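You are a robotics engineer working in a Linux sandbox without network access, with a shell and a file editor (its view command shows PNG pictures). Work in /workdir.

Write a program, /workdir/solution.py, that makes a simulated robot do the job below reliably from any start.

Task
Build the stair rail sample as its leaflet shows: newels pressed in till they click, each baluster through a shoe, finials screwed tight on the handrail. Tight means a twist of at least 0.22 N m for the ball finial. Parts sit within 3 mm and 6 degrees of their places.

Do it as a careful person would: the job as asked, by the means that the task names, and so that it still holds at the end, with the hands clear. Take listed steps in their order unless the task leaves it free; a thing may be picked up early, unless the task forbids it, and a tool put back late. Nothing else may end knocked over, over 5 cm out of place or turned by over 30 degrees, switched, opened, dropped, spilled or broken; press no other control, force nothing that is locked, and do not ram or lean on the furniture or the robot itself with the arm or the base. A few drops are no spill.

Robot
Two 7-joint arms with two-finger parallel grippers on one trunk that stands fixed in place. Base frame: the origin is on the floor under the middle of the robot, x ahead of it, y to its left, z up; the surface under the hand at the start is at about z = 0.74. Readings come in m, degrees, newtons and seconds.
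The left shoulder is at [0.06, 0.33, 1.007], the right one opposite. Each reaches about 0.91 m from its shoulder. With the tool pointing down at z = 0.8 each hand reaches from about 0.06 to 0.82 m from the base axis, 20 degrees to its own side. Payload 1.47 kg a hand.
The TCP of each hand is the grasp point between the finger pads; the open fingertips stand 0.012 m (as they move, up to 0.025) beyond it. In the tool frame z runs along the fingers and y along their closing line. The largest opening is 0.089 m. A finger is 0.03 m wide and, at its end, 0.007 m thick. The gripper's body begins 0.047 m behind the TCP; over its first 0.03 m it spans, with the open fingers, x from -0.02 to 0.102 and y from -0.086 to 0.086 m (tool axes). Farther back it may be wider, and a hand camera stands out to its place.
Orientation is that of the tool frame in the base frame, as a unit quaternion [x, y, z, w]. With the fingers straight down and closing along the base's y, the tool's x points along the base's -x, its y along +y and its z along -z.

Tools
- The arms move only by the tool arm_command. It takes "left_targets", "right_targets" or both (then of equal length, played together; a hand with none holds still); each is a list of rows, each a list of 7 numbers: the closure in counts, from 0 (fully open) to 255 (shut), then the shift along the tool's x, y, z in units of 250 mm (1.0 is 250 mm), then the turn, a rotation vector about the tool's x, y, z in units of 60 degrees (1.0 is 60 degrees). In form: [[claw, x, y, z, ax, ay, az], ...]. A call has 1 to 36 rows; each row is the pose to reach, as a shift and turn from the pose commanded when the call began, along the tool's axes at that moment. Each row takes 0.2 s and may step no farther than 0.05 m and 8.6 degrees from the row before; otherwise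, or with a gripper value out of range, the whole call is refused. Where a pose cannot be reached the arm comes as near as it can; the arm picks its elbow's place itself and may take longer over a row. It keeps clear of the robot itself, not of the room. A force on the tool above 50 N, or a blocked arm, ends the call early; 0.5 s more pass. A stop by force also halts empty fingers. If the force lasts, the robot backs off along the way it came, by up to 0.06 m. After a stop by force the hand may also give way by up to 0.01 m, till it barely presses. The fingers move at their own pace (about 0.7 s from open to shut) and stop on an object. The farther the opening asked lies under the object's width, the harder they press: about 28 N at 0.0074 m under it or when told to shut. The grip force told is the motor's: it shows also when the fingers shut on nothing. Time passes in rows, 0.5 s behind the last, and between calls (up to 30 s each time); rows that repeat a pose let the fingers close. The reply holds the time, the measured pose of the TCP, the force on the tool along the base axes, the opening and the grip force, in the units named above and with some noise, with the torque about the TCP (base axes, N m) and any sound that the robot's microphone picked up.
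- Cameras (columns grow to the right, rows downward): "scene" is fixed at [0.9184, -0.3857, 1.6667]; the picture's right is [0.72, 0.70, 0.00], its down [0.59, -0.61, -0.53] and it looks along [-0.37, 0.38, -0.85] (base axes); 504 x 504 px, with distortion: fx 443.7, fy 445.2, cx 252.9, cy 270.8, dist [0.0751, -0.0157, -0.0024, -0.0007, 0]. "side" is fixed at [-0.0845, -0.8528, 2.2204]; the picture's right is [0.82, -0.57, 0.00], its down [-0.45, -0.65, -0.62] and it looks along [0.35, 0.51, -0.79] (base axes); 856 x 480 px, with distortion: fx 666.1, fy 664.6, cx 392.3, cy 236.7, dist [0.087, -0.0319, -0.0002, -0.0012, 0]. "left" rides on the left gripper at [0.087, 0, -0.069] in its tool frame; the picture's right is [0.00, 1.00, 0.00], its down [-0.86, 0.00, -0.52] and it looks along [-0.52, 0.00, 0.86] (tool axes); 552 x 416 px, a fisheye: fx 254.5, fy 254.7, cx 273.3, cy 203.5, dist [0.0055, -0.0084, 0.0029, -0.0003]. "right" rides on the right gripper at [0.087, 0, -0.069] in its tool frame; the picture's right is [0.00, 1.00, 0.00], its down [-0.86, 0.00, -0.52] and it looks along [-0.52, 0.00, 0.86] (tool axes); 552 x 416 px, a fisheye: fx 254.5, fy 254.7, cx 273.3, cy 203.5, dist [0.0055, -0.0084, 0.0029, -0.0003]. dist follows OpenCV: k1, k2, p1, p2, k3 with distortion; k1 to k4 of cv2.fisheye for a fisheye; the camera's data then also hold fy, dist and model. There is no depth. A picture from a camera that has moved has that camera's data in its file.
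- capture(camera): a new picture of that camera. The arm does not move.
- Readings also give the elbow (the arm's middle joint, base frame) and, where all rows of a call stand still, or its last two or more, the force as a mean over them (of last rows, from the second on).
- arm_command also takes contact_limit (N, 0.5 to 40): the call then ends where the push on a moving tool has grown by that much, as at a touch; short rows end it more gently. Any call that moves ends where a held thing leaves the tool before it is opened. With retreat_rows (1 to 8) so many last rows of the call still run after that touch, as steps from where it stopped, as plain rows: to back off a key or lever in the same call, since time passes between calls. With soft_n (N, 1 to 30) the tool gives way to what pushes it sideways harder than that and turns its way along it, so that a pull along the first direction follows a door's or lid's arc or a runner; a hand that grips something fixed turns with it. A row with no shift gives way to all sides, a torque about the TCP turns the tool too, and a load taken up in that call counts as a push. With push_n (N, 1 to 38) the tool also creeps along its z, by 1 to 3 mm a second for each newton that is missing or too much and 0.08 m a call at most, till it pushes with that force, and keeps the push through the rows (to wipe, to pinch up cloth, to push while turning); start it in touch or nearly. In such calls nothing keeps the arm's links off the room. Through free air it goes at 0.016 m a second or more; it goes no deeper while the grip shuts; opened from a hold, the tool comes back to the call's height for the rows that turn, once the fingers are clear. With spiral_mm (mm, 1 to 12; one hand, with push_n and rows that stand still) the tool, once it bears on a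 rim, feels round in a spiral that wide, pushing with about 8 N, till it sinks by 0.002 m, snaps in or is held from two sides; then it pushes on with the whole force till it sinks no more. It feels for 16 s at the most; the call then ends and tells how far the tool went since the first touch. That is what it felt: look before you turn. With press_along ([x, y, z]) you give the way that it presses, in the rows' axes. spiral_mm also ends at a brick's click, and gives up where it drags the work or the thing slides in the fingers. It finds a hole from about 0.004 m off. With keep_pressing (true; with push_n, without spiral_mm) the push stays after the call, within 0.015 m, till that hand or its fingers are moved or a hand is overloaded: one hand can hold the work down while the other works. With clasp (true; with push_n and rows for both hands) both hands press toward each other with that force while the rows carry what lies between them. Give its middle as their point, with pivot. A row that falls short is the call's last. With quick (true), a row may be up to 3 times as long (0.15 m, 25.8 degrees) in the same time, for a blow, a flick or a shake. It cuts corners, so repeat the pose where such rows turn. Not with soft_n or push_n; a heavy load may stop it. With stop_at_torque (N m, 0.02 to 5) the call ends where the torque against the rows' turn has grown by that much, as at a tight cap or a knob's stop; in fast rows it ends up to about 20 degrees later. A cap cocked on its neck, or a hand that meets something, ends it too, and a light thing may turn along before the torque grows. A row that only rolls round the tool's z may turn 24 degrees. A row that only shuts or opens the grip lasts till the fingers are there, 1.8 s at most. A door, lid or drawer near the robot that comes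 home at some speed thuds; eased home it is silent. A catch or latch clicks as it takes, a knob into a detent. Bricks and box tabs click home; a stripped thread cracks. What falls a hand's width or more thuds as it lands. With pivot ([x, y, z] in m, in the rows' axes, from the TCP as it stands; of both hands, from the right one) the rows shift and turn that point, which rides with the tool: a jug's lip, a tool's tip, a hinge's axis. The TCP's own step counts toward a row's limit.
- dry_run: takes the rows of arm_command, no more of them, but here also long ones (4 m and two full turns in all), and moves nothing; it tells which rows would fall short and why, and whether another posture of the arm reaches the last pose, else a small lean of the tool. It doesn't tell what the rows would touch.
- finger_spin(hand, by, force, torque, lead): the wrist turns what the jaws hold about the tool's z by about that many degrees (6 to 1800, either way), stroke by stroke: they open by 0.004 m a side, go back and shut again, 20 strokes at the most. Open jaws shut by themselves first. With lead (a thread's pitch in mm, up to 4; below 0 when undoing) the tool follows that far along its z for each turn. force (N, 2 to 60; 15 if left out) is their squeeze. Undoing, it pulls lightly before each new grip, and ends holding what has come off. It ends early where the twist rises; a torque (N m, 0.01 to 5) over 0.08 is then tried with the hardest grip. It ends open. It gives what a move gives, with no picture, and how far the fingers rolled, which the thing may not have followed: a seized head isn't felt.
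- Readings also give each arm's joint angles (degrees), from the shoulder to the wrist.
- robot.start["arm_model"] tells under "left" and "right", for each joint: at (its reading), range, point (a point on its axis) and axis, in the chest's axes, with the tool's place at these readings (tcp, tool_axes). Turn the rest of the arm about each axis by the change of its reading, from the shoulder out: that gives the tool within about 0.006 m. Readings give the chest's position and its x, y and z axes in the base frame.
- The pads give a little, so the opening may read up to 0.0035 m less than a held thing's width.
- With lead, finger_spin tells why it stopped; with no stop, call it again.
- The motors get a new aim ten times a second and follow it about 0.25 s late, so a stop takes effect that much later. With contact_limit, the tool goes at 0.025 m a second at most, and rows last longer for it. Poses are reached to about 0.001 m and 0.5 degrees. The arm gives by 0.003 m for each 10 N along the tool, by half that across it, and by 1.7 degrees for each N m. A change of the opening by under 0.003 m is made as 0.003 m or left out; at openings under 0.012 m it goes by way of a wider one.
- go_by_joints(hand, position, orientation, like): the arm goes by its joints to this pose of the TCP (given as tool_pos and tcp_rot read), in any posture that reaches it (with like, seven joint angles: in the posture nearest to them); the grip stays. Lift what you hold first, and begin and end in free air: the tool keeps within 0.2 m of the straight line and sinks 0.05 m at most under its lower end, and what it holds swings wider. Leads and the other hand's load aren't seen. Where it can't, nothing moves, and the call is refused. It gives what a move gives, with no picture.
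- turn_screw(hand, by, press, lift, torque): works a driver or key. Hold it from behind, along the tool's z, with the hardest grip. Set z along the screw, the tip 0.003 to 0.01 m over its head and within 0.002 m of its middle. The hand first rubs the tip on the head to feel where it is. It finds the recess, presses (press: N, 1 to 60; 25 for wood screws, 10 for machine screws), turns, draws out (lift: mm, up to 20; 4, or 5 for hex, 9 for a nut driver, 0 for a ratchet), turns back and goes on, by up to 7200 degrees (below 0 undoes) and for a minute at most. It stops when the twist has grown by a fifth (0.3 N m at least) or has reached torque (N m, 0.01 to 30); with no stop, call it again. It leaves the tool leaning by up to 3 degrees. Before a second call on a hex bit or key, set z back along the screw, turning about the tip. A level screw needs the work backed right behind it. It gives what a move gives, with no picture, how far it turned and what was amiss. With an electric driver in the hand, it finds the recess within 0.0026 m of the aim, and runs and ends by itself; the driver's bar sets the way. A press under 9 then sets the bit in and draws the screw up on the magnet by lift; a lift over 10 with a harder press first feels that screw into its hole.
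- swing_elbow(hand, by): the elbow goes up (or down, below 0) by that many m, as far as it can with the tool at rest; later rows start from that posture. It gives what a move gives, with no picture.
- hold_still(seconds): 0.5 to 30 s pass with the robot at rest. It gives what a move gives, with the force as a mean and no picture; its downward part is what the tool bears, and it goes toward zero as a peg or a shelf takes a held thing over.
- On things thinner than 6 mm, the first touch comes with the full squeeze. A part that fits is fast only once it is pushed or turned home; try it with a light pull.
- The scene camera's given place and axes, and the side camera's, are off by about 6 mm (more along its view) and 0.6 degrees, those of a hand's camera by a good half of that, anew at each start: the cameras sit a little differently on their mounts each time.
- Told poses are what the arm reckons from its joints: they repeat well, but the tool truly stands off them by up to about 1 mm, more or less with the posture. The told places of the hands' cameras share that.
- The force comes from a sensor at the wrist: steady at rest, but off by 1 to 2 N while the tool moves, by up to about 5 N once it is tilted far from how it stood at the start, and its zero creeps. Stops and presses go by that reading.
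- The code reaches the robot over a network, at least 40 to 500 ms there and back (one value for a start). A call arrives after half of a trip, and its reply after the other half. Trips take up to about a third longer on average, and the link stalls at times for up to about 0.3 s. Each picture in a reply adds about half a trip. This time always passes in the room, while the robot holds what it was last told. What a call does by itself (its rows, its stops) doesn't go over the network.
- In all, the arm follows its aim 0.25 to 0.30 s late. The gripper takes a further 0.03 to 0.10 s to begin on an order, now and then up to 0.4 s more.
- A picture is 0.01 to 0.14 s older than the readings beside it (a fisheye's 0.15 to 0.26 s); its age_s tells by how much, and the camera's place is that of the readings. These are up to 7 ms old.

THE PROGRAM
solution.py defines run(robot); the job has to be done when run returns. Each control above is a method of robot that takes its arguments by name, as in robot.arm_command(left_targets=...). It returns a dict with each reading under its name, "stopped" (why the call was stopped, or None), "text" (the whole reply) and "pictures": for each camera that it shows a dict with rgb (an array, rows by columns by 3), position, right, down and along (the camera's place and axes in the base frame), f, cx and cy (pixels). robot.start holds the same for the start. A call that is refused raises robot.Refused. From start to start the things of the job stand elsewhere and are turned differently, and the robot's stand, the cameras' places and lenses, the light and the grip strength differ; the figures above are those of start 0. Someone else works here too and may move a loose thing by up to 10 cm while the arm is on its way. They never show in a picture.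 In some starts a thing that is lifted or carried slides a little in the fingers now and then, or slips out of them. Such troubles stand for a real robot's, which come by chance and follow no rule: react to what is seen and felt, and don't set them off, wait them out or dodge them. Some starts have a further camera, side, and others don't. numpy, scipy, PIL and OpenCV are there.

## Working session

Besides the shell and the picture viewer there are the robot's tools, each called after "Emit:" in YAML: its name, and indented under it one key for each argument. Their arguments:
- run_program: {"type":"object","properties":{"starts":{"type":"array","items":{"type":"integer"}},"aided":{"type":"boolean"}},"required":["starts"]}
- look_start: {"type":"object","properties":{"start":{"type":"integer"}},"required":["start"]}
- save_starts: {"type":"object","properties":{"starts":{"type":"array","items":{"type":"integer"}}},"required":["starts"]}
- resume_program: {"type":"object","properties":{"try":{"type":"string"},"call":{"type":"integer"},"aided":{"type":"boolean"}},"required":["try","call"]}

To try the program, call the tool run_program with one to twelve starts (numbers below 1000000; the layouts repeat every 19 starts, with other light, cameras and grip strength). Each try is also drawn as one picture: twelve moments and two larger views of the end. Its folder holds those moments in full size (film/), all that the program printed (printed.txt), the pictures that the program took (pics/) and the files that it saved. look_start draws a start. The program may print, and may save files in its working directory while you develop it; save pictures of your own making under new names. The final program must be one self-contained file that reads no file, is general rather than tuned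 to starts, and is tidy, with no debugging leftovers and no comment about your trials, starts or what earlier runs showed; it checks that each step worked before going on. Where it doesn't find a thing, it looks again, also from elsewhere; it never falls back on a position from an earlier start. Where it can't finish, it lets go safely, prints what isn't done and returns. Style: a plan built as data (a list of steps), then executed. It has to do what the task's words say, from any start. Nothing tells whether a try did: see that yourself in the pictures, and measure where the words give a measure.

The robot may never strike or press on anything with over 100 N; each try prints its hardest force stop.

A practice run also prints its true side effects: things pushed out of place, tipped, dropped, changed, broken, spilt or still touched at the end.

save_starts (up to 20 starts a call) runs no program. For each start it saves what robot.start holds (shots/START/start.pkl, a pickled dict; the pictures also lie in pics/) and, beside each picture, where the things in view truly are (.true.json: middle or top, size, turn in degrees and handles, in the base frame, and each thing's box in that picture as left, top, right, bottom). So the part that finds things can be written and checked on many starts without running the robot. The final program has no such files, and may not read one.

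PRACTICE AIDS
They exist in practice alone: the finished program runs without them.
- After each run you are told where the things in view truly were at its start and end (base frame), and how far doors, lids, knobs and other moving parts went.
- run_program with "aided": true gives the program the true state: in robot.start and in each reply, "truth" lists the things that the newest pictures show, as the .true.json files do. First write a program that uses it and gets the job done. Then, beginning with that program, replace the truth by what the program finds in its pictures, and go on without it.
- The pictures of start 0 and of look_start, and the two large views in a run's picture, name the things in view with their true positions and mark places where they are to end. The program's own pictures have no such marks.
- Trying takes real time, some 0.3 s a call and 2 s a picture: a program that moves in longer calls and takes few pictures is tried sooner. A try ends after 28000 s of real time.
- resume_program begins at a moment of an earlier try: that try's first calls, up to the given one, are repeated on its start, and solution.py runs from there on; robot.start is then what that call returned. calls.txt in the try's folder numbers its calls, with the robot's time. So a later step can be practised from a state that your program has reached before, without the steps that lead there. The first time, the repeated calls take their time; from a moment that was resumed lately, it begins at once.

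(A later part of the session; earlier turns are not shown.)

View /workdir/v/end023b.png

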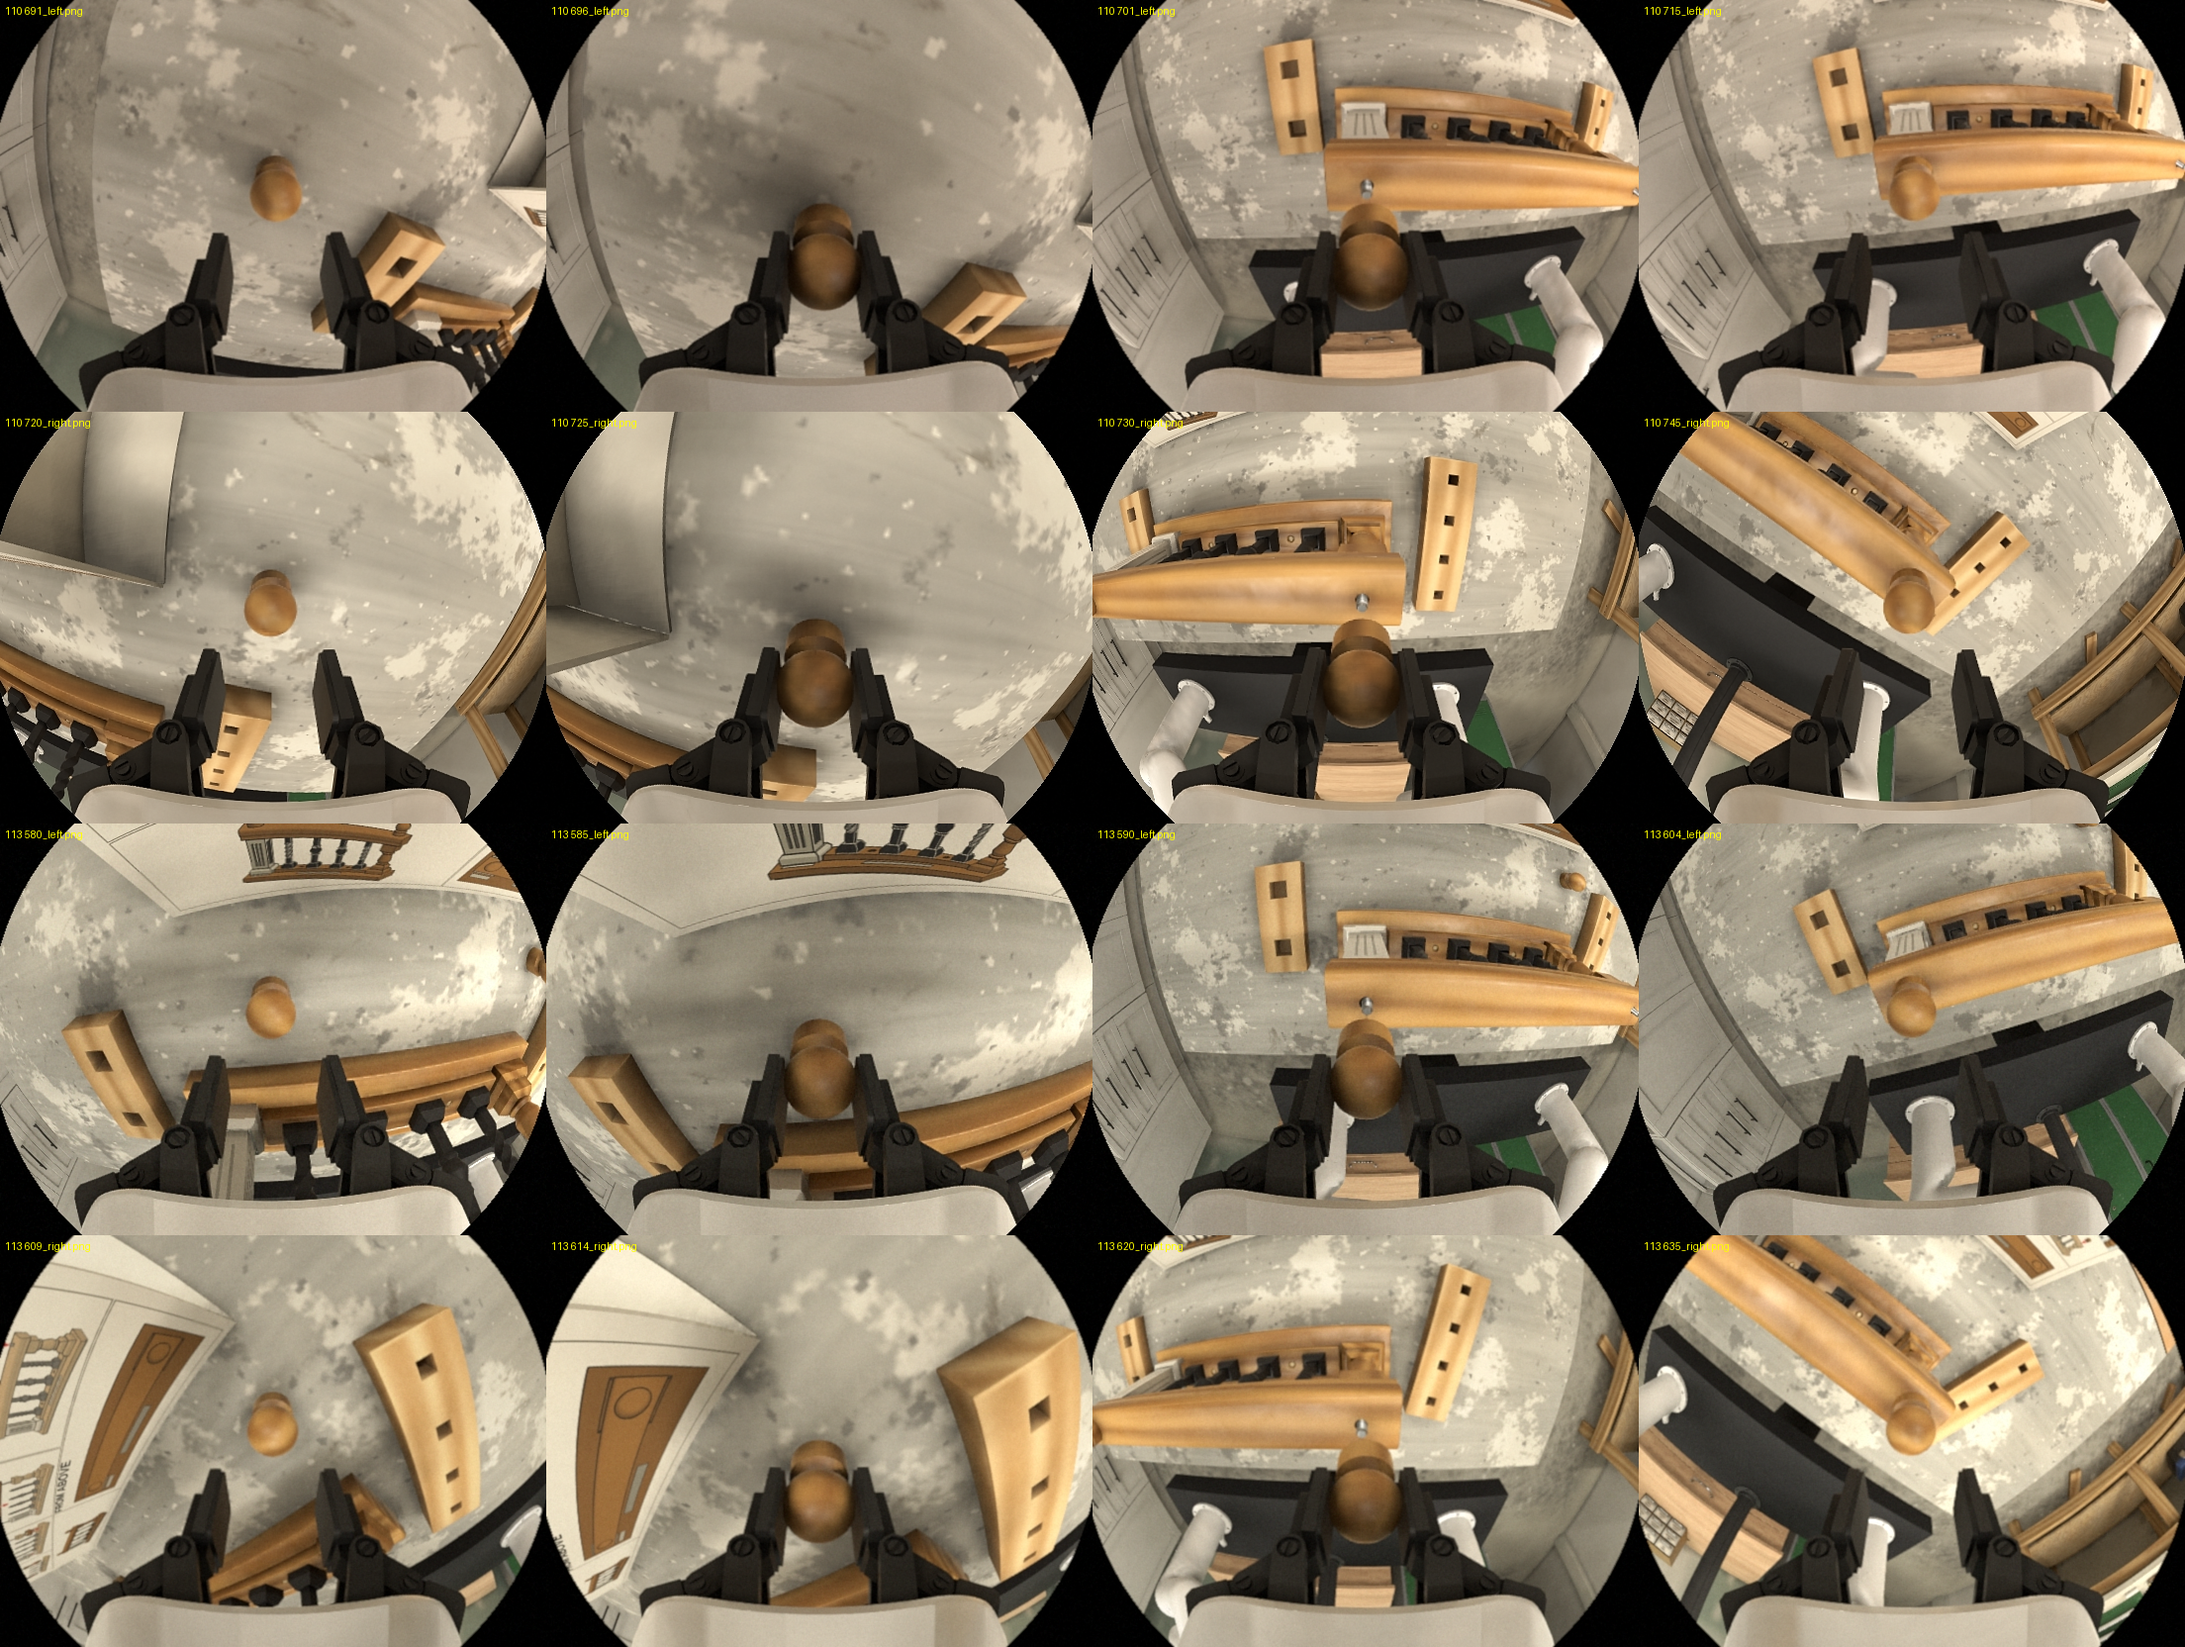

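```bash
cd /workdir; cat src/10_shapes.py src/30_fit.py
```

```text
# ---------------------------------------------------------------- the parts as drawings

def oblong(z, length, width=None, x=0.0, y=0.0):
    a, b = length / 2, (width or length) / 2
    return np.array([[x + a, y + b, z], [x - a, y + b, z], [x - a, y - b, z], [x + a, y - b, z]])


def circle(z, radius, x=0.0, y=0.0, corners=16):
    t = np.arange(corners) * 2 * np.pi / corners
    radius = radius * (1 + 1 / np.cos(np.pi / corners)) / 2
    return np.stack([x + radius * np.cos(t), y + radius * np.sin(t), np.full(corners, float(z))], 1)


def squares(*sections):
    return [oblong(z, side) for z, side in sections]


def turned(*sections, x=0.0, corners=16):
    return [circle(z, radius, x, corners=corners) for z, radius in sections]


def moulding(half_length, *profile):
    """A bar along x; its profile (y, z) runs anticlockwise."""
    return [np.array([[x, y, z] for y, z in profile], float) for x in (-half_length, half_length)]


SILHOUETTE, STEP, CREASE = 0, 1, 2
WOOD, IRON, WHITE, STEEL = range(4)


class Shape:
    """A rigid thing: stacks of rings for its look, marks on its faces and boxes for its bulk.

    solids: (material, rings); marks: (outline, face normal, is the inside brighter); hollow: rings of a bore.
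    """

    def __init__(self, solids, boxes, marks=(), hollow=None, spacing=3.0, turns=1):
        self.material = solids[0][0]
        self.boxes = box_table(boxes)
        self.turns = turns
        self.labels = [np.array(outline) * MM for outline, _, brighter in marks if brighter]
        self._edges, self._hulls = [], []
        for material, rings in solids:
            self._add_solid(material, np.array(rings, float), hollow)
        for outline, normal, brighter in marks:
            self._add_mark(np.array(outline, float), np.array(normal, float), brighter)
        self._sample(spacing)
        most = max(len(hull) for hull in self._hulls)
        self.planes = np.array([np.resize(hull, (most, 4)) for hull in self._hulls]) * [1, 1, 1, MM]
        self.corners = np.concatenate([np.concatenate(rings) for _, rings in solids]) * MM
        self.middle = (self.corners.min(0) + self.corners.max(0)) / 2
        self.radius = np.linalg.norm(self.corners - self.middle, axis=1).max()

    def _add_solid(self, material, rings, hollow):
        axis = unit(rings[-1].mean(0) - rings[0].mean(0))
        normals, centres = self._faces(rings)
        for k in range(len(rings) - 1):
            sides = np.c_[normals[k], np.sum(normals[k] * centres[k], 1)]
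            ends = [[*-axis, -axis @ rings[k, 0]], [*axis, axis @ rings[k + 1, 0]]]
            if hollow is None and axis @ (rings[k + 1, 0] - rings[k, 0]) > 0.01:
                self._hulls.append(np.r_[sides, ends])
        if hollow is None:
            return self._add_skin(material, rings, axis)
        bore = np.array(hollow, float)
        self._add_skin(material, np.r_[bore[:1], rings, bore[::-1]], None)
        sides = np.c_[normals.reshape(-1, 3), np.sum(normals * centres, 2).ravel()]
        for normal, centre in zip(*[faces[0] for faces in self._faces(bore)]):
            self._hulls.append(np.r_[sides, [[*-axis, -axis @ rings[0, 0]], ends[1], [*-normal, -normal @ centre]]])

    @staticmethod
    def _faces(rings):
        beside = np.roll(rings, -1, 1)
        normals = unit(np.cross(beside[1:] - rings[:-1], rings[1:] - beside[:-1]))
        return normals, (rings[:-1] + rings[1:] + beside[:-1] + beside[1:]) / 4

    def _add_skin(self, material, rings, axis):
        """Edges with the two faces that meet there; without an axis the rings close on themselves."""
        normals, centres = self._faces(rings)
        count, corners = rings.shape[:2]
        for k, j in itertools.product(range(count), range(corners)):
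            a, b = rings[k, j], rings[k, (j + 1) % corners]
            if k < count - 1:
                self._edges.append((a, rings[k + 1, j], normals[k, j - 1], normals[k, j],
                                    centres[k, j - 1], centres[k, j], material, corners < 12, 0))
            if axis is None and k == count - 1:
                continue
            below = (normals[k - 1, j], centres[k - 1, j]) if k or axis is None else (-axis, rings[0].mean(0))
            above = (normals[k, j], centres[k, j]) if k < count - 1 else (axis, rings[k].mean(0))
            self._edges.append((a, b, below[0], above[0], below[1], above[1], material, True, 0))

    def _add_mark(self, outline, normal, brighter):
        middle = outline.mean(0)
        for a, b in zip(outline, np.roll(outline, -1, 0)):
            beyond = a + b - middle
            sides = (middle, beyond) if brighter else (beyond, middle)
            self._edges.append((a, b, normal, normal, *sides, self.material, False, 1))

    def _sample(self, spacing):
        a, b, n1, n2, c1, c2, material, crisp, mark = (np.array(column) for column in zip(*self._edges))
        length = np.linalg.norm(b - a, axis=1)
        along = unit(b - a)
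        into = [unit(c - a - along * np.sum((c - a) * along, 1, keepdims=True)) for c in (c1, c2)]
        counts = np.maximum(1, np.round(length / spacing)).astype(int)
        edge = np.repeat(np.arange(len(a)), counts)
        share = np.concatenate([(np.arange(n) + 0.5) / n for n in counts])
        self.points = (a[edge] + (b - a)[edge] * share[:, None]) * MM
        self.along, self.length = along[edge], (length / counts)[edge] * MM
        self.normals, self.into = np.stack([n1, n2], 1)[edge], np.stack(into, 1)[edge]
        self.sharp = (crisp & (np.sum(n1 * n2, 1) < 0.93))[edge]
        self.stuff, self.mark = material[edge], mark[edge] > 0

    def hides(self, eye, points, slack=0.0003):
        """Which of the points lie behind this thing as seen from the eye (all in its own frame)."""
        rays = points - eye
        reach = np.clip((rays @ (self.middle - eye)) / np.sum(rays * rays, 1), 0, 1)
        near = np.linalg.norm(eye + rays * reach[:, None] - self.middle, axis=1) < self.radius
        hidden = np.zeros(len(points), bool)
        if near.any():
            room = (self.planes[..., 3] - slack - self.planes[..., :3] @ eye)[..., None]
            rate = self.planes[..., :3] @ rays[near].T
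            crossing = room / np.where(np.abs(rate) < 1e-12, 1e-12, rate)
            enter = np.where(rate < -1e-12, crossing, 0).max(1)
            leave = np.where(rate > -1e-12, crossing, 1).min(1)
            hidden[near] = (np.maximum(enter, 0) < np.minimum(leave, 1)).any(0)
        return hidden

    def contains(self, points, slack=0.0):
        return ((self.planes[..., :3] @ points.T) < self.planes[..., 3:] + slack).all(1).any(0)

    def alike(self):
        """The turns that leave the thing looking the same."""
        return [turn("z", 360 * k / self.turns) for k in range(self.turns)]


UP, DOWNWARD = (0, 0, 1), (0, 0, -1)
BALUSTER_HOLES, NEWEL_HOLES, DOWELS, RACK_HOLES = (-102, -34, 34, 102), (-170, 170), (-68, 68), (-90, -30, 30, 90)


def newel_shape(material, body, marks=()):
    return Shape([*[(material, rings) for rings in body], (material, squares((0, 24), (22, 24))),
                  (STEEL, turned((180, 4), (233, 4), corners=12))],
                 [(-12, 12, -12, 12, 0, 22), (-21, 21, -21, 21, 22, 180), (-4, 4, -4, 4, 180, 233)],
                 marks, spacing=4, turns=4)


def flutes():
    face = [np.array([[21, y - 1.4, 62], [21, y + 1.4, 62], [21, y + 1.4, 162], [21, y - 1.4, 162]])
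            for y in (-9, 0, 9)]
    return [(carry(turn("z", yaw), outline), carry(turn("z", yaw), (1, 0, 0)), False)
            for yaw in (0, 90, 180, 270) for outline in face]


def skirt_shape(material):
    walls = [(-29.5, 29.5, 21.7, 29.5, 0, 26), (-29.5, 29.5, -29.5, -21.7, 0, 26)]
    walls += [(y0, y1, x0, x1, z0, z1) for x0, x1, y0, y1, z0, z1 in walls]
    return Shape([(material, squares((0, 59), (17.5, 59), (26, 49.5)))], walls,
                 hollow=squares((0, 43.5), (26, 43.5)), turns=4)


def baluster_shape(ornament, radius):
    return Shape([(IRON, squares((0, 12.7), (182, 12.7))), (IRON, turned((182, 4), (189, 4), (193, 2), corners=12)),
                  (IRON, turned(*ornament))],
                 [(-6.4, 6.4, -6.4, 6.4, 0, 182), (-4, 4, -4, 4, 182, 193),
                  (-radius, radius, -radius, radius, ornament[0][0], ornament[-1][0])], spacing=4, turns=4)


BASE = Shape(
    [(WOOD, moulding(210, (50, 0), (50, 32), (-58, 32), (-63, 31), (-67, 27), (-68, 22), (-66, 16), (-50, 0))),
     *[(WOOD, turned((32, 4), (47, 4), x=x, corners=12)) for x in DOWELS]],
    [(-210, 210, -68, 50, 0, 32), (-72, -64, -4, 4, 32, 47), (64, 72, -4, 4, 32, 47)],
    [*[(oblong(32, 14, x=x), UP, False) for x in BALUSTER_HOLES],
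     *[(oblong(32, 25.4, x=x), UP, False) for x in NEWEL_HOLES],
     (oblong(32, 132, 17, y=-41.5), UP, True), (oblong(32, 50, 12, x=-172, y=-42), UP, True)], spacing=5)
SHOE_RAIL = Shape(
    [(WOOD, [oblong(0, 273.4, 45.5), oblong(15.6, 273.4, 45.5)])], [(-137, 137, -23, 23, 0, 16)],
    [mark for z, normal in ((16, UP), (0, DOWNWARD)) for mark in
     [*[(oblong(z, 14, x=x), normal, False) for x in BALUSTER_HOLES],
      *[(circle(z, 4.5, x, corners=8), normal, False) for x in DOWELS]]], spacing=4, turns=2)
HALF_RAIL = [(23, 0), (25.8, 19),
             *[(17.3 + 8.5 * np.cos(t), 31.5 + 8.5 * np.sin(t)) for t in np.radians(range(0, 91, 18))]]
HANDRAIL = Shape(
    [(WOOD, moulding(200, *HALF_RAIL, *[(-y, z) for y, z in HALF_RAIL[::-1]]))],
    [(-200, 200, -26, 26, 0, 40)],
    [*[(circle(40, 5, x, corners=8), UP, False) for x in NEWEL_HOLES],
     *[(circle(0, 8, x), DOWNWARD, False) for x in NEWEL_HOLES + BALUSTER_HOLES]], spacing=5, turns=2)
SHOE = Shape([(IRON, squares((0, 32), (9.5, 32), (22, 21)))], [(-16, 16, -16, 16, 0, 22)], spacing=2, turns=4)
TWISTED = baluster_shape(((80, 6), (86, 7.6), (146, 7.6), (152, 6)), 8)
KNUCKLE = baluster_shape(((96, 6.5), (101, 9), (107, 8.5), (115, 13), (121, 13), (129, 8.5), (135, 9), (140, 6.5)), 13)
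WHITE_NEWEL = newel_shape(WHITE, [squares((22, 42), (178, 42), (180, 39))], flutes())
OAK_NEWEL = newel_shape(WOOD, [
    squares((22, 42), (62, 42), (71, 30)), squares((140, 30), (148, 42), (178, 42), (180, 39)),
    turned((71, 14), (75, 17.5), (81, 14), (93, 18.7), (128, 13.5), (135, 17.5), (140, 14))])
WHITE_SKIRT, OAK_SKIRT = skirt_shape(WHITE), skirt_shape(WOOD)
FINIAL = Shape(
    [(WOOD, turned((0, 15.5), (15.2, 15.5), (17, 10),
                   *[(34.4 + 17.6 * np.sin(t), 17.6 * np.cos(t)) for t in np.radians(range(-54, 90, 17))]))],
    [(-14, 14, -14, 14, 0, 18), (-15.5, 15.5, -15.5, 15.5, 18, 52)],
    [(circle(0, 4.5, corners=8), DOWNWARD, False)], spacing=2.5, turns=24)
BALL = np.array([0, 0, 34.4]) * MM
RACK = Shape([(WOOD, [oblong(0, 240, 70), oblong(38, 240, 70)])], [(-120, 120, -35, 35, 0, 38)], spacing=5, turns=2)
STAND = Shape([(WOOD, [oblong(0, 170, 70), oblong(30, 170, 70)])], [(-85, 85, -35, 35, 0, 30)],
              [(oblong(30, 26, x=x), UP, False) for x in (-45, 45)], spacing=5, turns=2)
LEAFLET = Shape(
    [(WHITE, moulding(210, (0, 0), (1, 0), (154, 265.5), (153, 266)))],
    [(-210, 210, 19 * k, 200, 0, 33.3 * (k + 1)) for k in range(8)],
    [([(x, 0.5 * up, 0.866 * up) for x, up in ((9, 21), (193, 21), (193, 73), (9, 73))], (0, -0.866, 0.5), False)],
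    spacing=10)
LEAFLET_PICTURE = Shape([(WOOD, [oblong(z, 195, 60, x=101, y=23) for z in (0, 42)])], [(9, 193, 0, 46, 0, 42)])


def finger_tip(opening):
    """How far the fingertips stand beyond the TCP; the fingers swing on links of 55 mm."""
    return (np.sqrt(55 ** 2 - (opening / MM / 2 - 9) ** 2) - 30) * MM


def gripper_rows(opening):
    """The hand as boxes in the tool frame (millimetres); the first four are the fingers."""
    y, tip = opening / MM / 2, finger_tip(opening) / MM
    side = [(-16, 16, y, y + 8, tip - 12, tip), (-16, 16, y, y + 14, tip - 62, tip - 12),
            (-12, 12, y, y + 24, tip - 75, tip - 50), (-9, 9, 30, y * 0.8 + 54, tip - 105, tip - 62)]
    rows = [row for x0, x1, y0, y1, z0, z1 in side for row in ((x0, x1, y0, y1, z0, z1), (x0, x1, -y1, -y0, z0, z1))]
    return rows + [(-22, 30, -53, 53, -80, -45), (-38, 38, -55, 55, -170, -80), (-58, -30, -20, 20, -122, -82),
                   (72, 113, -16, 16, -100, -65), (35, 90, -12, 12, -130, -85)]


# ---------------------------------------------------------------- fitting a drawing to pictures

class Part:
    """A thing in the room. Once built in, it has its place and its seat, its pose on the base.

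    It is leaning if it does not lie level, and faint if it was once missed in a picture although it was there.
    """

    def __init__(self, name, shape, pose=None, leaning=False):
        self.name, self.shape, self.pose, self.leaning = name, shape, pose, leaning
        self.place, self.seat, self.faint = None, None, False

    @property
    def middle(self):
        return carry(self.pose, self.shape.middle)


class Outline:
    """The edges of a thing that a view should show, with what the picture holds across each of them."""
    STEP = 0.5

    def __init__(self, shape, pose, view, others, reach):
        eye = carry(inverse(pose), view.eye)
        facing = np.einsum("nkj,nj->nk", shape.normals, unit(eye - shape.points))
        front = facing > 0.02
        rim = (front[:, 0] != front[:, 1]) & ~shape.mark
        plain = (shape.stuff != IRON) | (np.linalg.norm(eye - shape.points, axis=1) < 0.15)
        inner = (shape.sharp | shape.mark) & (facing.min(1) > 0.15) & plain
        keep = np.flatnonzero(rim | inner)
        points = carry(pose, shape.points[keep])
        pixels = view.project(points)
        gripped = np.abs(carry(inverse(view.tool), points)[:, 1]) < view.opening / 2 + 0.002
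        gripped &= shape.stuff[keep] != IRON
        shown = view.shows(pixels[:, None], gripped[:, None])[:, 0] if len(keep) else gripped
        for thing, place in [(shape, pose)] + [(other.shape, other.pose) for other in others]:
            back = inverse(place)
            shown[shown] = ~thing.hides(carry(back, view.eye), carry(back, points[shown]))
        keep, self.points, self.pixels = keep[shown], points[shown], pixels[shown]
        self.count = len(keep)
        if not self.count:
            return
        upward = shape.normals[keep] @ pose[2, :3]
        self.stuff = shape.stuff[keep]
        stepped = (shape.mark[keep] | (np.abs(upward[:, 0] - upward[:, 1]) > 0.6)) & (self.stuff != IRON)
        self.kind = np.where(rim[keep], SILHOUETTE, np.where(stepped, STEP, CREASE))
        side = np.where(rim[keep], front[keep, 1], upward[:, 1] > upward[:, 0] + 0.01).astype(int)
        self.lit = upward[np.arange(self.count), side] > 0.6
        self.motion = np.stack([view.project(self.points + step) - self.pixels for step in np.eye(3) * 1e-4], -1) / 1e-4
        along, inward = (np.einsum("nij,nj->ni", self.motion, way @ pose[:3, :3].T)
                         for way in (shape.along[keep], shape.into[keep, side]))
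        self.weight = np.minimum(np.linalg.norm(along, axis=1) * shape.length[keep] / 3, 1.5)
        along = unit(along)
        self.normal = along[:, ::-1] * [1, -1]
        self.normal *= np.where(np.sum(self.normal * inward, 1) < 0, -1, 1)[:, None]
        self._read(view, along, reach, gripped[shown])

    def _read(self, view, along, reach, gripped):
        offsets = np.arange(-reach - 2, reach + 2.1, self.STEP)
        line = self.pixels[:, None] + offsets[:, None] * self.normal[:, None]
        tones = sum(view.read(view.tones, line + k * along[:, None]) for k in (-1.2, 0, 1.2)) / 3
        light, warmth = np.moveaxis((tones[:, 5:-3] - tones[:, 3:-5]), -1, 0)
        self.inside, outside = stuff_of(tones[:, 8:]), stuff_of(tones[:, :-8])
        rim = np.select([self.stuff[:, None] == k for k in (WOOD, IRON, WHITE)],
                        [np.maximum(warmth, 0) * 1.3 + np.abs(light) * outside[..., 1] + outside[..., 0]
                         * np.hypot(light, warmth) * self.inside[..., 0],
                         np.maximum(-light, 0) * (1 - self.inside[..., 0]),
                         np.where(self.lit[:, None], np.maximum(light, 0), np.abs(light)) + np.maximum(-warmth, 0)],
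                        np.abs(light) + np.maximum(-warmth, 0))
        self.evidence = np.select([self.kind[:, None] == SILHOUETTE, self.kind[:, None] == STEP],
                                  [rim, np.maximum(light, 0)], np.abs(light) * (0.7 + 1.5 * self.inside[..., 1]))
        self.evidence *= view.shows(line[:, 4:-4], gripped[:, None])

    def slopes(self, pivot):
        """How far each edge moves along its normal, in pixels, for a twist about the pivot."""
        push = np.einsum("ni,nij->nj", self.normal, self.motion)
        return np.c_[push, np.cross(self.points - pivot, push)]


def peaks_of(evidence):
    """Offsets (pixels) and strengths (0 to 1) of the edges found along each line."""
    before, here, after = evidence[:, :-2], evidence[:, 1:-1], evidence[:, 2:]
    top = (here > before) & (here >= after)
    fine = np.where(top, (after - before) / (2 * (2 * here - before - after) + 1e-9), 0)
    offsets = (np.arange(here.shape[1]) - here.shape[1] // 2 + fine) * Outline.STEP
    return offsets, np.where(top, here ** 2 / (here ** 2 + 0.07 ** 2), 0)


def freedom(shifts, turns, axes=np.eye(3)):
    """Columns of twists, one spread long each: shifts (mm) along and turns (degrees) about the axes."""
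    spread = np.r_[np.array(shifts) * MM, np.radians(turns)]
    return (np.kron(np.eye(2), axes) * spread)[:, spread > 0]


def on_table(millimetres, degrees, height=0, leaning=False):
    """The freedom of a thing that lies level, or of one that leans on something."""
    return freedom((millimetres, millimetres, 0.6 * millimetres if leaning else height),
                   (degrees * leaning, degrees * leaning, degrees))


def outlines(shape, pose, views, others, reach):
    found = [Outline(shape, pose, view, others, reach) for view in views]
    return [outline for outline in found if outline.count]


def gathered(seen, name):
    return np.concatenate([getattr(outline, name) for outline in seen])


def evened(weight, slopes):
    """Weights that give every direction of motion the same say, so that a bar's ends count like its sides."""
    normal = slopes.T @ (slopes * weight[:, None])
    normal += 0.02 * np.trace(normal) / len(normal) * np.eye(len(normal))
    return weight * np.sum(slopes @ np.linalg.inv(normal) * slopes, 1)


def fit(shape, start, views, free, others=(), pivot=None, search=True):
    """The pose near start, within the given freedom, whose edges lie on those in the views."""
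    pivot = carry(start, shape.middle) if pivot is None else pivot
    amounts, pose = np.zeros(free.shape[1]), start
    for width in (None, 1.5, 0.8) if search else (1.5, 0.8):
        seen = outlines(shape, pose, views, others, 5 if width else 24)
        if not seen:
            break
        slopes = np.concatenate([outline.slopes(pivot) for outline in seen]) @ free
        evidence, weight = gathered(seen, "evidence"), gathered(seen, "weight")
        if width is None:
            amounts = searched(evidence, slopes, evened(weight, slopes))
        else:
            amounts = amounts + settled(evidence, slopes, weight, amounts, width)
        pose = nudged(start, free @ amounts, pivot)
    return pose


def searched(evidence, slopes, weight):
    """The amounts, out of many tried, that bring most edges onto evidence."""
    rng = np.random.default_rng(0)
    rows, weight = np.unique(rng.choice(len(weight), 600, p=weight / weight.sum()), return_counts=True)
    evidence, slopes = evidence[rows], slopes[rows]
    strength = (evidence ** 2 / (evidence ** 2 + 0.1 ** 2)).astype(np.float32)
    best, middle = np.zeros(slopes.shape[1]), evidence.shape[1] // 2
    for scale, count, blur in ((1.0, 2500, 3.0), (0.3, 500, 2.0), (0.1, 300, 1.0)):
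        smooth = np.pad(cv2.GaussianBlur(strength, (15, 1), blur), ((0, 0), (1, 1)))
        tries = best + scale * np.r_[[best * 0], rng.normal(size=(count, len(best)))]
        index = np.clip(np.round(tries @ slopes.T / Outline.STEP).astype(int) + middle + 1, 0, smooth.shape[1] - 1)
        score = smooth[np.arange(len(weight)), index] @ weight / weight.sum() - 0.004 * np.sum(tries ** 2, 1)
        best = tries[score.argmax()]
    return best


def settled(evidence, slopes, weight, amounts, width):
    """The robust least-squares step that draws each edge to the peaks near it."""
    offsets, strength = peaks_of(evidence)
    step = np.zeros(len(amounts))
    for _ in range(8):
        misses = offsets - (slopes @ step)[:, None]
        belief = strength * np.exp(-0.5 * (misses / width) ** 2)
        belief /= belief.sum(1, keepdims=True) + 0.15
        trust = weight / (2 * width ** 2)
        normal = slopes.T @ (slopes * (belief.sum(1) * trust)[:, None]) + np.eye(len(step))
        step += np.linalg.solve(normal, slopes.T @ (np.sum(belief * misses, 1) * trust) - amounts - step)
    return step


def support(shape, pose, views, others=()):
    """The share of a thing's edges that the views bear out, and how many edges they could show."""
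    seen = outlines(shape, pose, views, others, 3)
    if not seen:
        return 0.0, 0.0
    offsets, strength = peaks_of(gathered(seen, "evidence"))
    borne = (strength * np.exp(-0.5 * (offsets / 1.1) ** 2)).max(1)
    weight, stuff = gathered(seen, "weight"), gathered(seen, "stuff")
    wood, iron, _ = gathered(seen, "inside")[:, 6].T
    colour = np.select([stuff == WOOD, stuff == IRON, stuff == WHITE], [wood, iron, 1 - wood - iron], 1 - wood)
    rim = weight * (gathered(seen, "kind") == SILHOUETTE)
    right_colour = min(1.0, colour @ rim / (rim.sum() + 1e-9) / 0.7)
    say = evened(weight, np.concatenate([outline.slopes(pose[:3, 3])[:, :2] for outline in seen]))
    return float(borne @ say / say.sum() * right_colour), float(weight.sum())
```

```bash
cd /workdir; cat src/35_find.py src/60_hand.py
```

```text
# ---------------------------------------------------------------- finding things

class Rest:
    """One way in which a thing may lie on the table, and the heights (mm) at which it is told best.

    Only in a steady way is a thing ever put down. A way without heights serves only to right a thing that is upset.
    """

    def __init__(self, shape, heights, tipped=0.0, steady=True, about="y"):
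        pose = turn(about, tipped) @ shift(*-shape.middle)
        self.pose = shift(z=TABLE - carry(pose, shape.corners)[:, 2].min()) @ pose
        self.shape, self.heights, self.steady = shape, heights, steady
        self.turns = shape.turns if tipped % 180 == 0 else 1
        self.reach = np.linalg.norm(carry(self.pose, shape.corners)[:, :2], axis=1).max()

    def at(self, x, y, yaw):
        return shift(x, y) @ turn("z", yaw) @ self.pose

    def stencil(self, height, step):
        """A picture of its section, above 0 within and below 0 in a band around it."""
        half = int(self.reach / step) + 6
        spots = table_grid(step / 3, TABLE + (height - 1) * MM, np.array([[-half - 1 / 3, half + 0.5]] * 2) * step)
        section = self.shape.contains(carry(inverse(self.pose), spots.reshape(-1, 3))).reshape(spots.shape[:2])
        section = section.astype(np.uint8)
        for label in self.shape.labels:
            corners = (carry(self.pose, label) - spots[0, 0])[:, 1::-1] * 3 / step
            cv2.fillConvexPoly(section, corners.round().astype(np.int32), 0)
        band = cv2.dilate(section, cv2.getStructuringElement(cv2.MORPH_ELLIPSE, (19, 19))) - section
        both = section / max(section.sum(), 1) - band / max(band.sum(), 1)
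        return 9 * cv2.resize(both.astype(np.float32), (2 * half + 1,) * 2, interpolation=cv2.INTER_AREA)


# For each shape: the ways in which it is laid out, then the ways in which it may come down after a fall.
RESTS = {
    BASE: ([Rest(BASE, [32])], []),
    HANDRAIL: ([Rest(HANDRAIL, [32])], [Rest(HANDRAIL, [44], 90, steady=False, about="x"), Rest(HANDRAIL, [], 90)]),
    SHOE_RAIL: ([Rest(SHOE_RAIL, [16])], [Rest(SHOE_RAIL, [44], 90, steady=False, about="x")]),
    STAND: ([Rest(STAND, [26])], []),
    RACK: ([Rest(RACK, [32])], []),
    LEAFLET: ([Rest(LEAFLET_PICTURE, [42])], []),
    SHOE: ([Rest(SHOE, [8, 16])], [Rest(SHOE, [16], 180), Rest(SHOE, [16], 90, steady=False),
                                   Rest(SHOE, [16], 114), Rest(SHOE, [], 40)]),
    FINIAL: ([Rest(FINIAL, [16], 88)], [Rest(FINIAL, [8, 32])]),
    WHITE_NEWEL: ([Rest(WHITE_NEWEL, [42], 90), Rest(WHITE_NEWEL, [180], steady=False)], []),
    OAK_NEWEL: ([Rest(OAK_NEWEL, [26], 90), Rest(OAK_NEWEL, [42, 100, 180], steady=False)], []),
    TWISTED: ([], [Rest(TWISTED, [8], 89.5), Rest(TWISTED, [62, 116, 170], steady=False)]),
    KNUCKLE: ([], [Rest(KNUCKLE, [8], 86.5), Rest(KNUCKLE, [62, 116, 170], steady=False)]),
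    **{skirt: ([Rest(skirt, [26])], [Rest(skirt, [26], 180), Rest(skirt, [32], 100)])
       for skirt in (WHITE_SKIRT, OAK_SKIRT)},
}


def righted(shape, pose):
    """The pose of a thing that is let go, with its y level: if it leans on the edge of its foot, it falls back."""
    pose = min(pose @ np.array(shape.alike()), key=lambda alike: round(abs(alike[2, 1]), 1))
    if not 0.7 < pose[2, 2] < 0.99:
        return pose
    corners, swing = carry(pose, shape.corners), unit(np.cross(pose[:3, 2], UP)) * np.arccos(pose[2, 2])
    return nudged(pose, np.r_[0, 0, 0, swing], corners[corners[:, 2].argmin()])


def clearest(views, point, count):
    """The views that show a point best."""
    def merit(view):
        shown = view.shows(view.project(point)[None, None])[0, 0]
        return (0.2 + shown) * (unit(point - view.eye) @ view.pose[:3, 2]) / np.linalg.norm(point - view.eye)
    return sorted(views, key=merit, reverse=True)[:count]


class Search:
    """Looks for things in a set of views: stencils on level slices of the room suggest, edges decide."""
    STEP = 0.002
    SLOPES = np.array(list(itertools.product(np.linspace(-0.6, 0.6, 61), repeat=2)))

    def __init__(self, views, area=AREA):
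        self.views, self.area, self.slices = views, area, {}

    def slice(self, height):
        if height not in self.slices:
            grid = table_grid(self.STEP, TABLE + height * MM, self.area)
            total, weights = 0, 0.02
            for view in self.views:
                pixels = view.project(grid)
                weight = np.clip(-unit(grid - view.eye)[..., 2:] - 0.4, 0, 1) ** 2
                weight *= view.shows(pixels)[..., None]
                total, weights = total + stuff_of(view.read(view.tones, pixels)) * weight, weights + weight
            self.slices[height] = (total / weights).astype(np.float32)
        return self.slices[height]

    def suggestions(self, rest, count, known, lift):
        """Poses on the table at which the thing's sections, lifted by so many millimetres, match the slices best.

        They keep away from the known things; with a lift, only from those of the same stuff.
        """
        coarse = 2 if rest.reach > 0.13 else 1
        step = self.STEP * coarse
        maps = [cv2.blur(self.slice(height + lift)[..., rest.shape.material], (2 * coarse - 1,) * 2)[::coarse, ::coarse]
                for height in rest.heights]
        stencils = [rest.stencil(height, step) for height in rest.heights]
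        period, size = 360 / rest.turns, stencils[0].shape
        yaws = np.linspace(0, period, int(np.ceil(period / min(15, np.degrees(2 * step / rest.reach)))), False)
        best, best_yaw = np.full(maps[0].shape, -1.0), np.zeros(maps[0].shape)
        for yaw in yaws:
            spin = cv2.getRotationMatrix2D((size[0] // 2, size[0] // 2), yaw, 1)
            score = sum(cv2.filter2D(image, -1, cv2.warpAffine(stencil, spin, size), borderType=cv2.BORDER_REPLICATE)
                        for image, stencil in zip(maps, stencils)) / len(maps)
            best_yaw[score > best], best = yaw, np.maximum(best, score)
        heart = (np.argwhere(stencils[0] > 0).mean(0) - size[0] // 2) * step
        reversed_ = shift(*2 * heart) @ turn("z", 180)
        best[best < cv2.dilate(best, np.ones((7, 7)))] = -1
        for other in (other for other in known if not lift or other.shape.material == rest.shape.material):
            corners = (carry(other.pose, other.shape.corners)[:, :2] - self.area[:, 0]) / step
            cv2.fillConvexPoly(best, cv2.convexHull(corners[:, ::-1].round().astype(np.int32)), -1.0)
        for _ in range(count):
            u, v = np.unravel_index(best.argmax(), best.shape)
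            if best[u, v] < 0.08:
                return
            x, y = self.area[:, 0] + np.array([u, v]) * step
            yield rest.at(x, y, best_yaw[u, v])
            if rest.turns == 1:
                yield shift(x, y) @ turn("z", best_yaw[u, v]) @ reversed_ @ rest.pose
            cv2.circle(best, (int(v), int(u)), int(max(0.02, rest.reach / 3) / step), -1.0, -1)

    def bedded(self, shape, pose, known):
        """The pose in which a thing comes to rest, tilting as it must, when it is lowered onto the known things."""
        points, middle = carry(pose, shape.points[::len(shape.points) // 400 + 1]), carry(pose, shape.middle)
        room = joined(placed(part.pose, part.shape.boxes) for part in known)
        tops = room[0][:, 2, 3] + np.sum(np.abs(room[0][:, 2, :3]) * room[1], 1)
        under = np.any([point_gaps(points * (1, 1, 0) + (0, 0, TABLE + z), room) == 0 for z in (0.008, 0.024, 0.04)], 0)
        ground = np.where(under & (tops < TABLE + 0.075), tops, TABLE).max(1)
        lifts = (ground - points[:, 2] - self.SLOPES @ (points - middle)[:, :2].T).max(1)
        best = np.argmin(lifts + 0.006 * np.linalg.norm(self.SLOPES, axis=1))
        return nudged(pose, np.r_[0, 0, lifts[best], np.arctan(self.SLOPES[best, ::-1]) * (1, -1), 0], middle)

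    def guesses(self, rest, count, known, fallen):
        """Rough poses of a thing at rest, and whether it leans: on the table and, if fallen, on other things."""
        for lift in () if not rest.heights else (0, 18, 36) if fallen else (0,):
            poses = self.suggestions(rest, 5 * count, known, lift)
            beds = ((pose, self.bedded(rest.shape, pose, known) if lift else pose) for pose in poses)
            free = ((bed, angle_between(pose, bed) > 1) for pose, bed in beds
                    if (distance(pose, bed) > 0.003 or not lift) and not overlaps(rest.shape, bed, known))
            yield from itertools.islice(free, count * (2 if rest.turns == 1 else 1))

    def in_rack(self, name, shape, known, fallen):
        """(support, part) of a baluster standing, or else leaning, in each hole of the rack that is not taken."""
        holes = [part.pose @ shift(x * MM, 0, 6 * MM) for part in known if part.shape is RACK for x in RACK_HOLES]
        for hole, leaning in itertools.product(holes, {False, fallen}):
            if all(distance(hole, part.pose) > 0.01 for part in known):
                views = clearest(self.views, carry(hole, shape.middle), 8)
                free = freedom((1.5, 1.5, 0), (2.5 * leaning, 2.5 * leaning, 0.5))
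                pose = fit(shape, hole, views, free, known, hole[:3, 3])
                likely = 1.1 if leaning else 1.25
                yield support(shape, pose, views, known)[0] * likely, Part(name, shape, pose, leaning)

    def candidates(self, name, shape, known, fallen=False, count=6):
        """(support, part) for places where the thing may be, clear of the known things, the best first."""
        found = list(self.in_rack(name, shape, known, fallen)) if shape in (TWISTED, KNUCKLE) else []
        for rest in RESTS[shape][0] + (RESTS[shape][1] if fallen else []):
            for pose, leaning in self.guesses(rest, count, known, fallen and shape in HANDLING):
                views = clearest(self.views, carry(pose, shape.middle), 6)
                doubt = 8 if shape is LEAFLET else 5
                pose = fit(shape, pose, views, on_table(doubt, np.degrees(doubt * MM / rest.reach), 0, leaning), known)
                if shape is FINIAL and rest.turns == 1:
                    pose = fit(shape, swung_round(pose, views, known), views, on_table(2, 10), known)
                share, edges = support(shape, pose, views, known)
                likely = (1 if rest in RESTS[shape][0] else 0.9) * (0.9 if leaning else 1)
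                if not overlaps(shape, pose, known):
                    found.append((share * min(1, edges / 40) * likely, Part(name, shape, pose, leaning)))
        return sorted(found, key=lambda item: -item[0])


def swung_round(pose, views, known):
    """A lying finial turned about its ball to where the views show its collar."""
    ball = carry(pose, BALL)
    return max((nudged(pose, np.radians([0, 0, 0, 0, 0, yaw]), ball) for yaw in range(0, 360, 20)),
               key=lambda tried: support(FINIAL, tried, views, known)[0])


def right_side_up(pose, views):
    """A handrail's pose, turned over if the views show its other face on top; only its underside has six holes."""
    is_upright = pose[2, 2] > 0
    spots = np.array([[(x + beside, 0, 40 * is_upright) for beside in (0, 17)] for x in BALUSTER_HOLES]) * MM
    has_holes = np.median([np.diff(view.read(view.tones, view.project(carry(pose, spots)))[..., 0])
                           for view in clearest(views, pose[:3, 3], 6)]) > 0.2
    return pose @ shift(z=0.04) @ turn("x", 180) if abs(pose[2, 2]) > 0.7 and has_holes == is_upright else pose


# What lies on the table, the most telling first: (name, shape, how many).
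KIT = [("base", BASE, 1), ("leaflet", LEAFLET, 1), ("handrail", HANDRAIL, 1), ("shoe rail", SHOE_RAIL, 1),
       ("newel stand", STAND, 1), ("oak newel", OAK_NEWEL, 1), ("rack", RACK, 1),
       ("white newel", WHITE_NEWEL, 1), ("oak skirt", OAK_SKIRT, 1), ("white skirt", WHITE_SKIRT, 1),
       ("finial", FINIAL, 2), ("shoe", SHOE, 4), ("twisted baluster", TWISTED, 2), ("knuckle baluster", KNUCKLE, 2)]
KIT_SIZE = sum(count for _, _, count in KIT)
CONVINCING = 0.38


def find_kit(views, known, fallen=False, doubtful=()):
    """Adds to the known things whatever the views show of the rest.

    Look-alikes compete for the same spots, and new finds with the doubtful old ones, given as (support, part).
    """
    search = Search(views)
    for _, alike in itertools.groupby(KIT, key=lambda entry: entry[0].split()[-1]):
        missing, options, found = {}, [], []
        for name, shape, count in alike:
            missing[shape] = count - sum(part.shape is shape for part in known)
            options += [option for option in doubtful if option[1].shape is shape]
            options += search.candidates(name, shape, known, fallen, missing[shape] + 6) if missing[shape] else []
        for share, part in sorted(options, key=lambda option: -option[0]):
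            if missing[part.shape] and share > CONVINCING and not overlaps(part.shape, part.pose, found):
                found.append(part)
                missing[part.shape] -= 1
        known += found


def overlaps(shape, pose, others, depth=0.01):
    if not others:
        return False
    return gaps(*placed(pose, shape.boxes), joined(placed(o.pose, o.shape.boxes) for o in others)).min() < -depth


# ---------------------------------------------------------------- moving the hands

class Trouble(Exception):
    """Something did not go as planned; a fresh look and another try may mend it."""
    part, retries = None, 5


class Stuck(Trouble):
    """Trouble that another try would not mend."""
    retries = 0


class Lost(Trouble):
    """A part is not where it was believed to be."""

    def __init__(self, part, how="is not where it was"):
        super().__init__(f"the {part.name} {how}")
        self.part = part


WIDEST = 0.0889
CAMERA = shift(0.08665, 0, -0.0693) @ turn("z", 90) @ turn("x", -31.13)


class Hand(Arm):
    """An arm at work: sends its moves, keeps its readings and takes its pictures.

    tool is the measured pose and aim the commanded one, both as its camera reckons them. way_out lists
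    the poses through which the hand can leave a tight place.
    """

    def __init__(self, robot, name):
        super().__init__(name, robot.start)
        self.robot, self.mount, self.colour, self.offset = robot, np.eye(4), None, np.zeros(3)
        self.claw, self.way_out = 0, []
        self.held, self.grip, self.origin, self.pinched = None, None, None, 0.0
        self.note(robot.start)

    def note(self, reply, way=None):
        """Takes in a reply; way is the (start, end) of the commanded move, where the aim is known to follow it."""
        def reading(key):
            return reply[f"{self.name}_{key}"]
        self.tool = frame(Rotation.from_quat(reading("tcp_rot")).as_matrix(), reading("tool_pos") + self.offset)
        self.joints, self.opening = np.radians(reading("joint angles")), reading("grip_width")
        self.force, self.torque = np.array(reading("force")), np.array(reading("wrist_torque"))
        self.stopped, self.text = reply.get("stopped"), reply.get("text", "")
        if way is None:
            self.aim = self.tool
        else:
            self.aim = min(line(*way, 0.0002), key=lambda pose: distance(pose, self.tool)) if self.stopped else way[1]
        if self.held:
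            part, self.held.pose = self.held, self.tool @ self.grip
            if self.opening < self.origin.width / 2 or "left the tool" in str(self.stopped):
                self.held, part.pose = None, self.origin.pose
                raise Lost(part, "slipped out of the fingers")

    def hold(self, part, origin):
        """Notes that the part is in the fingers, and the visit at which it was taken."""
        self.held, self.grip, self.origin = part, inverse(self.tool) @ part.pose, origin
        self.pinched = min(self.opening, origin.width)

    @property
    def has_slid(self):
        """Whether the fingers have closed on a thinner piece of what they hold."""
        return self.opening < self.pinched - 0.002

    def play(self, poses, **options):
        """Runs through the poses, a row each, and tells whether it came to the end."""
        for first in range(0, len(poses), 36):
            some = np.array(poses[first:first + 36])
            steps = inverse(self.aim) @ some
            rows = np.c_[np.full(len(steps), self.claw), steps[:, :3, 3] / 0.25,
                         Rotation.from_matrix(steps[:, :3, :3]).as_rotvec(degrees=True) / 60]
            reply = self.robot.arm_command(**{self.name + "_targets": rows.tolist()}, **options)
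            self.note(reply, (self.aim, some[-1]))
            if self.stopped:
                return False
        return True

    def move(self, pose, step=0.015, **options):
        return self.play(line(self.aim, pose, step), **options)

    def open_to(self, opening):
        claw = int(np.clip(round(255 * (1 - opening / WIDEST)), 0, 255))
        if claw != self.claw:
            self.claw = claw
            self.play([self.aim])

    def wait(self, seconds=0.5):
        self.note(self.robot.hold_still(seconds=seconds), (self.aim, self.aim))

    def back_out(self):
        while self.way_out:
            self.move(self.way_out.pop(0), 0.01)

    def go(self, tool, joints, halvings=5):
        """One leg in joint space, halved where it bows far out or the robot refuses it; a short one goes in rows."""
        way = np.linspace(self.joints, joints, 11)
        tools = self.chain.forward(way)[0]
        places = tools[:, :3, 3]
        bowed = np.linalg.norm(places - np.linspace(*places[[0, -1]], 11), axis=1).max() > 0.16 \
            or places[:, 2].min() < places[[0, -1], 2].min() - 0.035
        if bowed or not self._go_by_joints(tool, joints):
            if halvings:
                self.go(tools[5], way[5], halvings - 1)
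                self.go(tool, joints, halvings - 1)
            else:
                self.move(tool)
        if self.stopped or distance(self.tool, tool) > 0.008:
            self.aim = self.tool
            raise Trouble(f"the {self.name} hand did not get through: {self.stopped}")

    def _go_by_joints(self, tool, joints):
        try:
            reply = self.robot.go_by_joints(
                hand=self.name, position=(tool[:3, 3] - self.offset).tolist(),
                orientation=Rotation.from_matrix(tool[:3, :3]).as_quat().tolist(), like=np.degrees(joints).tolist())
        except self.robot.Refused:
            return False
        self.note(reply, None if reply["stopped"] else (tool, tool))
        return True

    @property
    def load(self):
        """The boxes of what the hand holds, in its own frame, or None."""
        return self.held and placed(self.grip, self.held.shape.boxes)

    def travel(self, stop, room):
        tries = (self.route(self.joints, stop, self.opening, room, self.load, margin)
                 for margin in (0.02, 0.02, 0.015, 0.01))
        corners = next((corners for corners in tries if corners is not None), None)
        if corners is None:
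            raise Trouble(f"no clear way for the {self.name} hand")
        for joints in corners[1:-1]:
            self.go(self.chain.forward(joints)[0][0], joints)
        self.go(stop.tool, stop.joints)

    def look(self):
        self.wait()
        picture = self.robot.capture(camera=self.name)["pictures"][self.name]
        seen = told_pose(picture) @ inverse(CAMERA)
        change = seen[:3, 3] - self.tool[:3, 3]
        self.offset, self.aim, self.tool = self.offset + change, shift(*change) @ self.aim, seen
        if self.held:
            self.held.pose = self.tool @ self.grip
        return View(picture, self.tool, self.opening, self.mount, self.colour)
```

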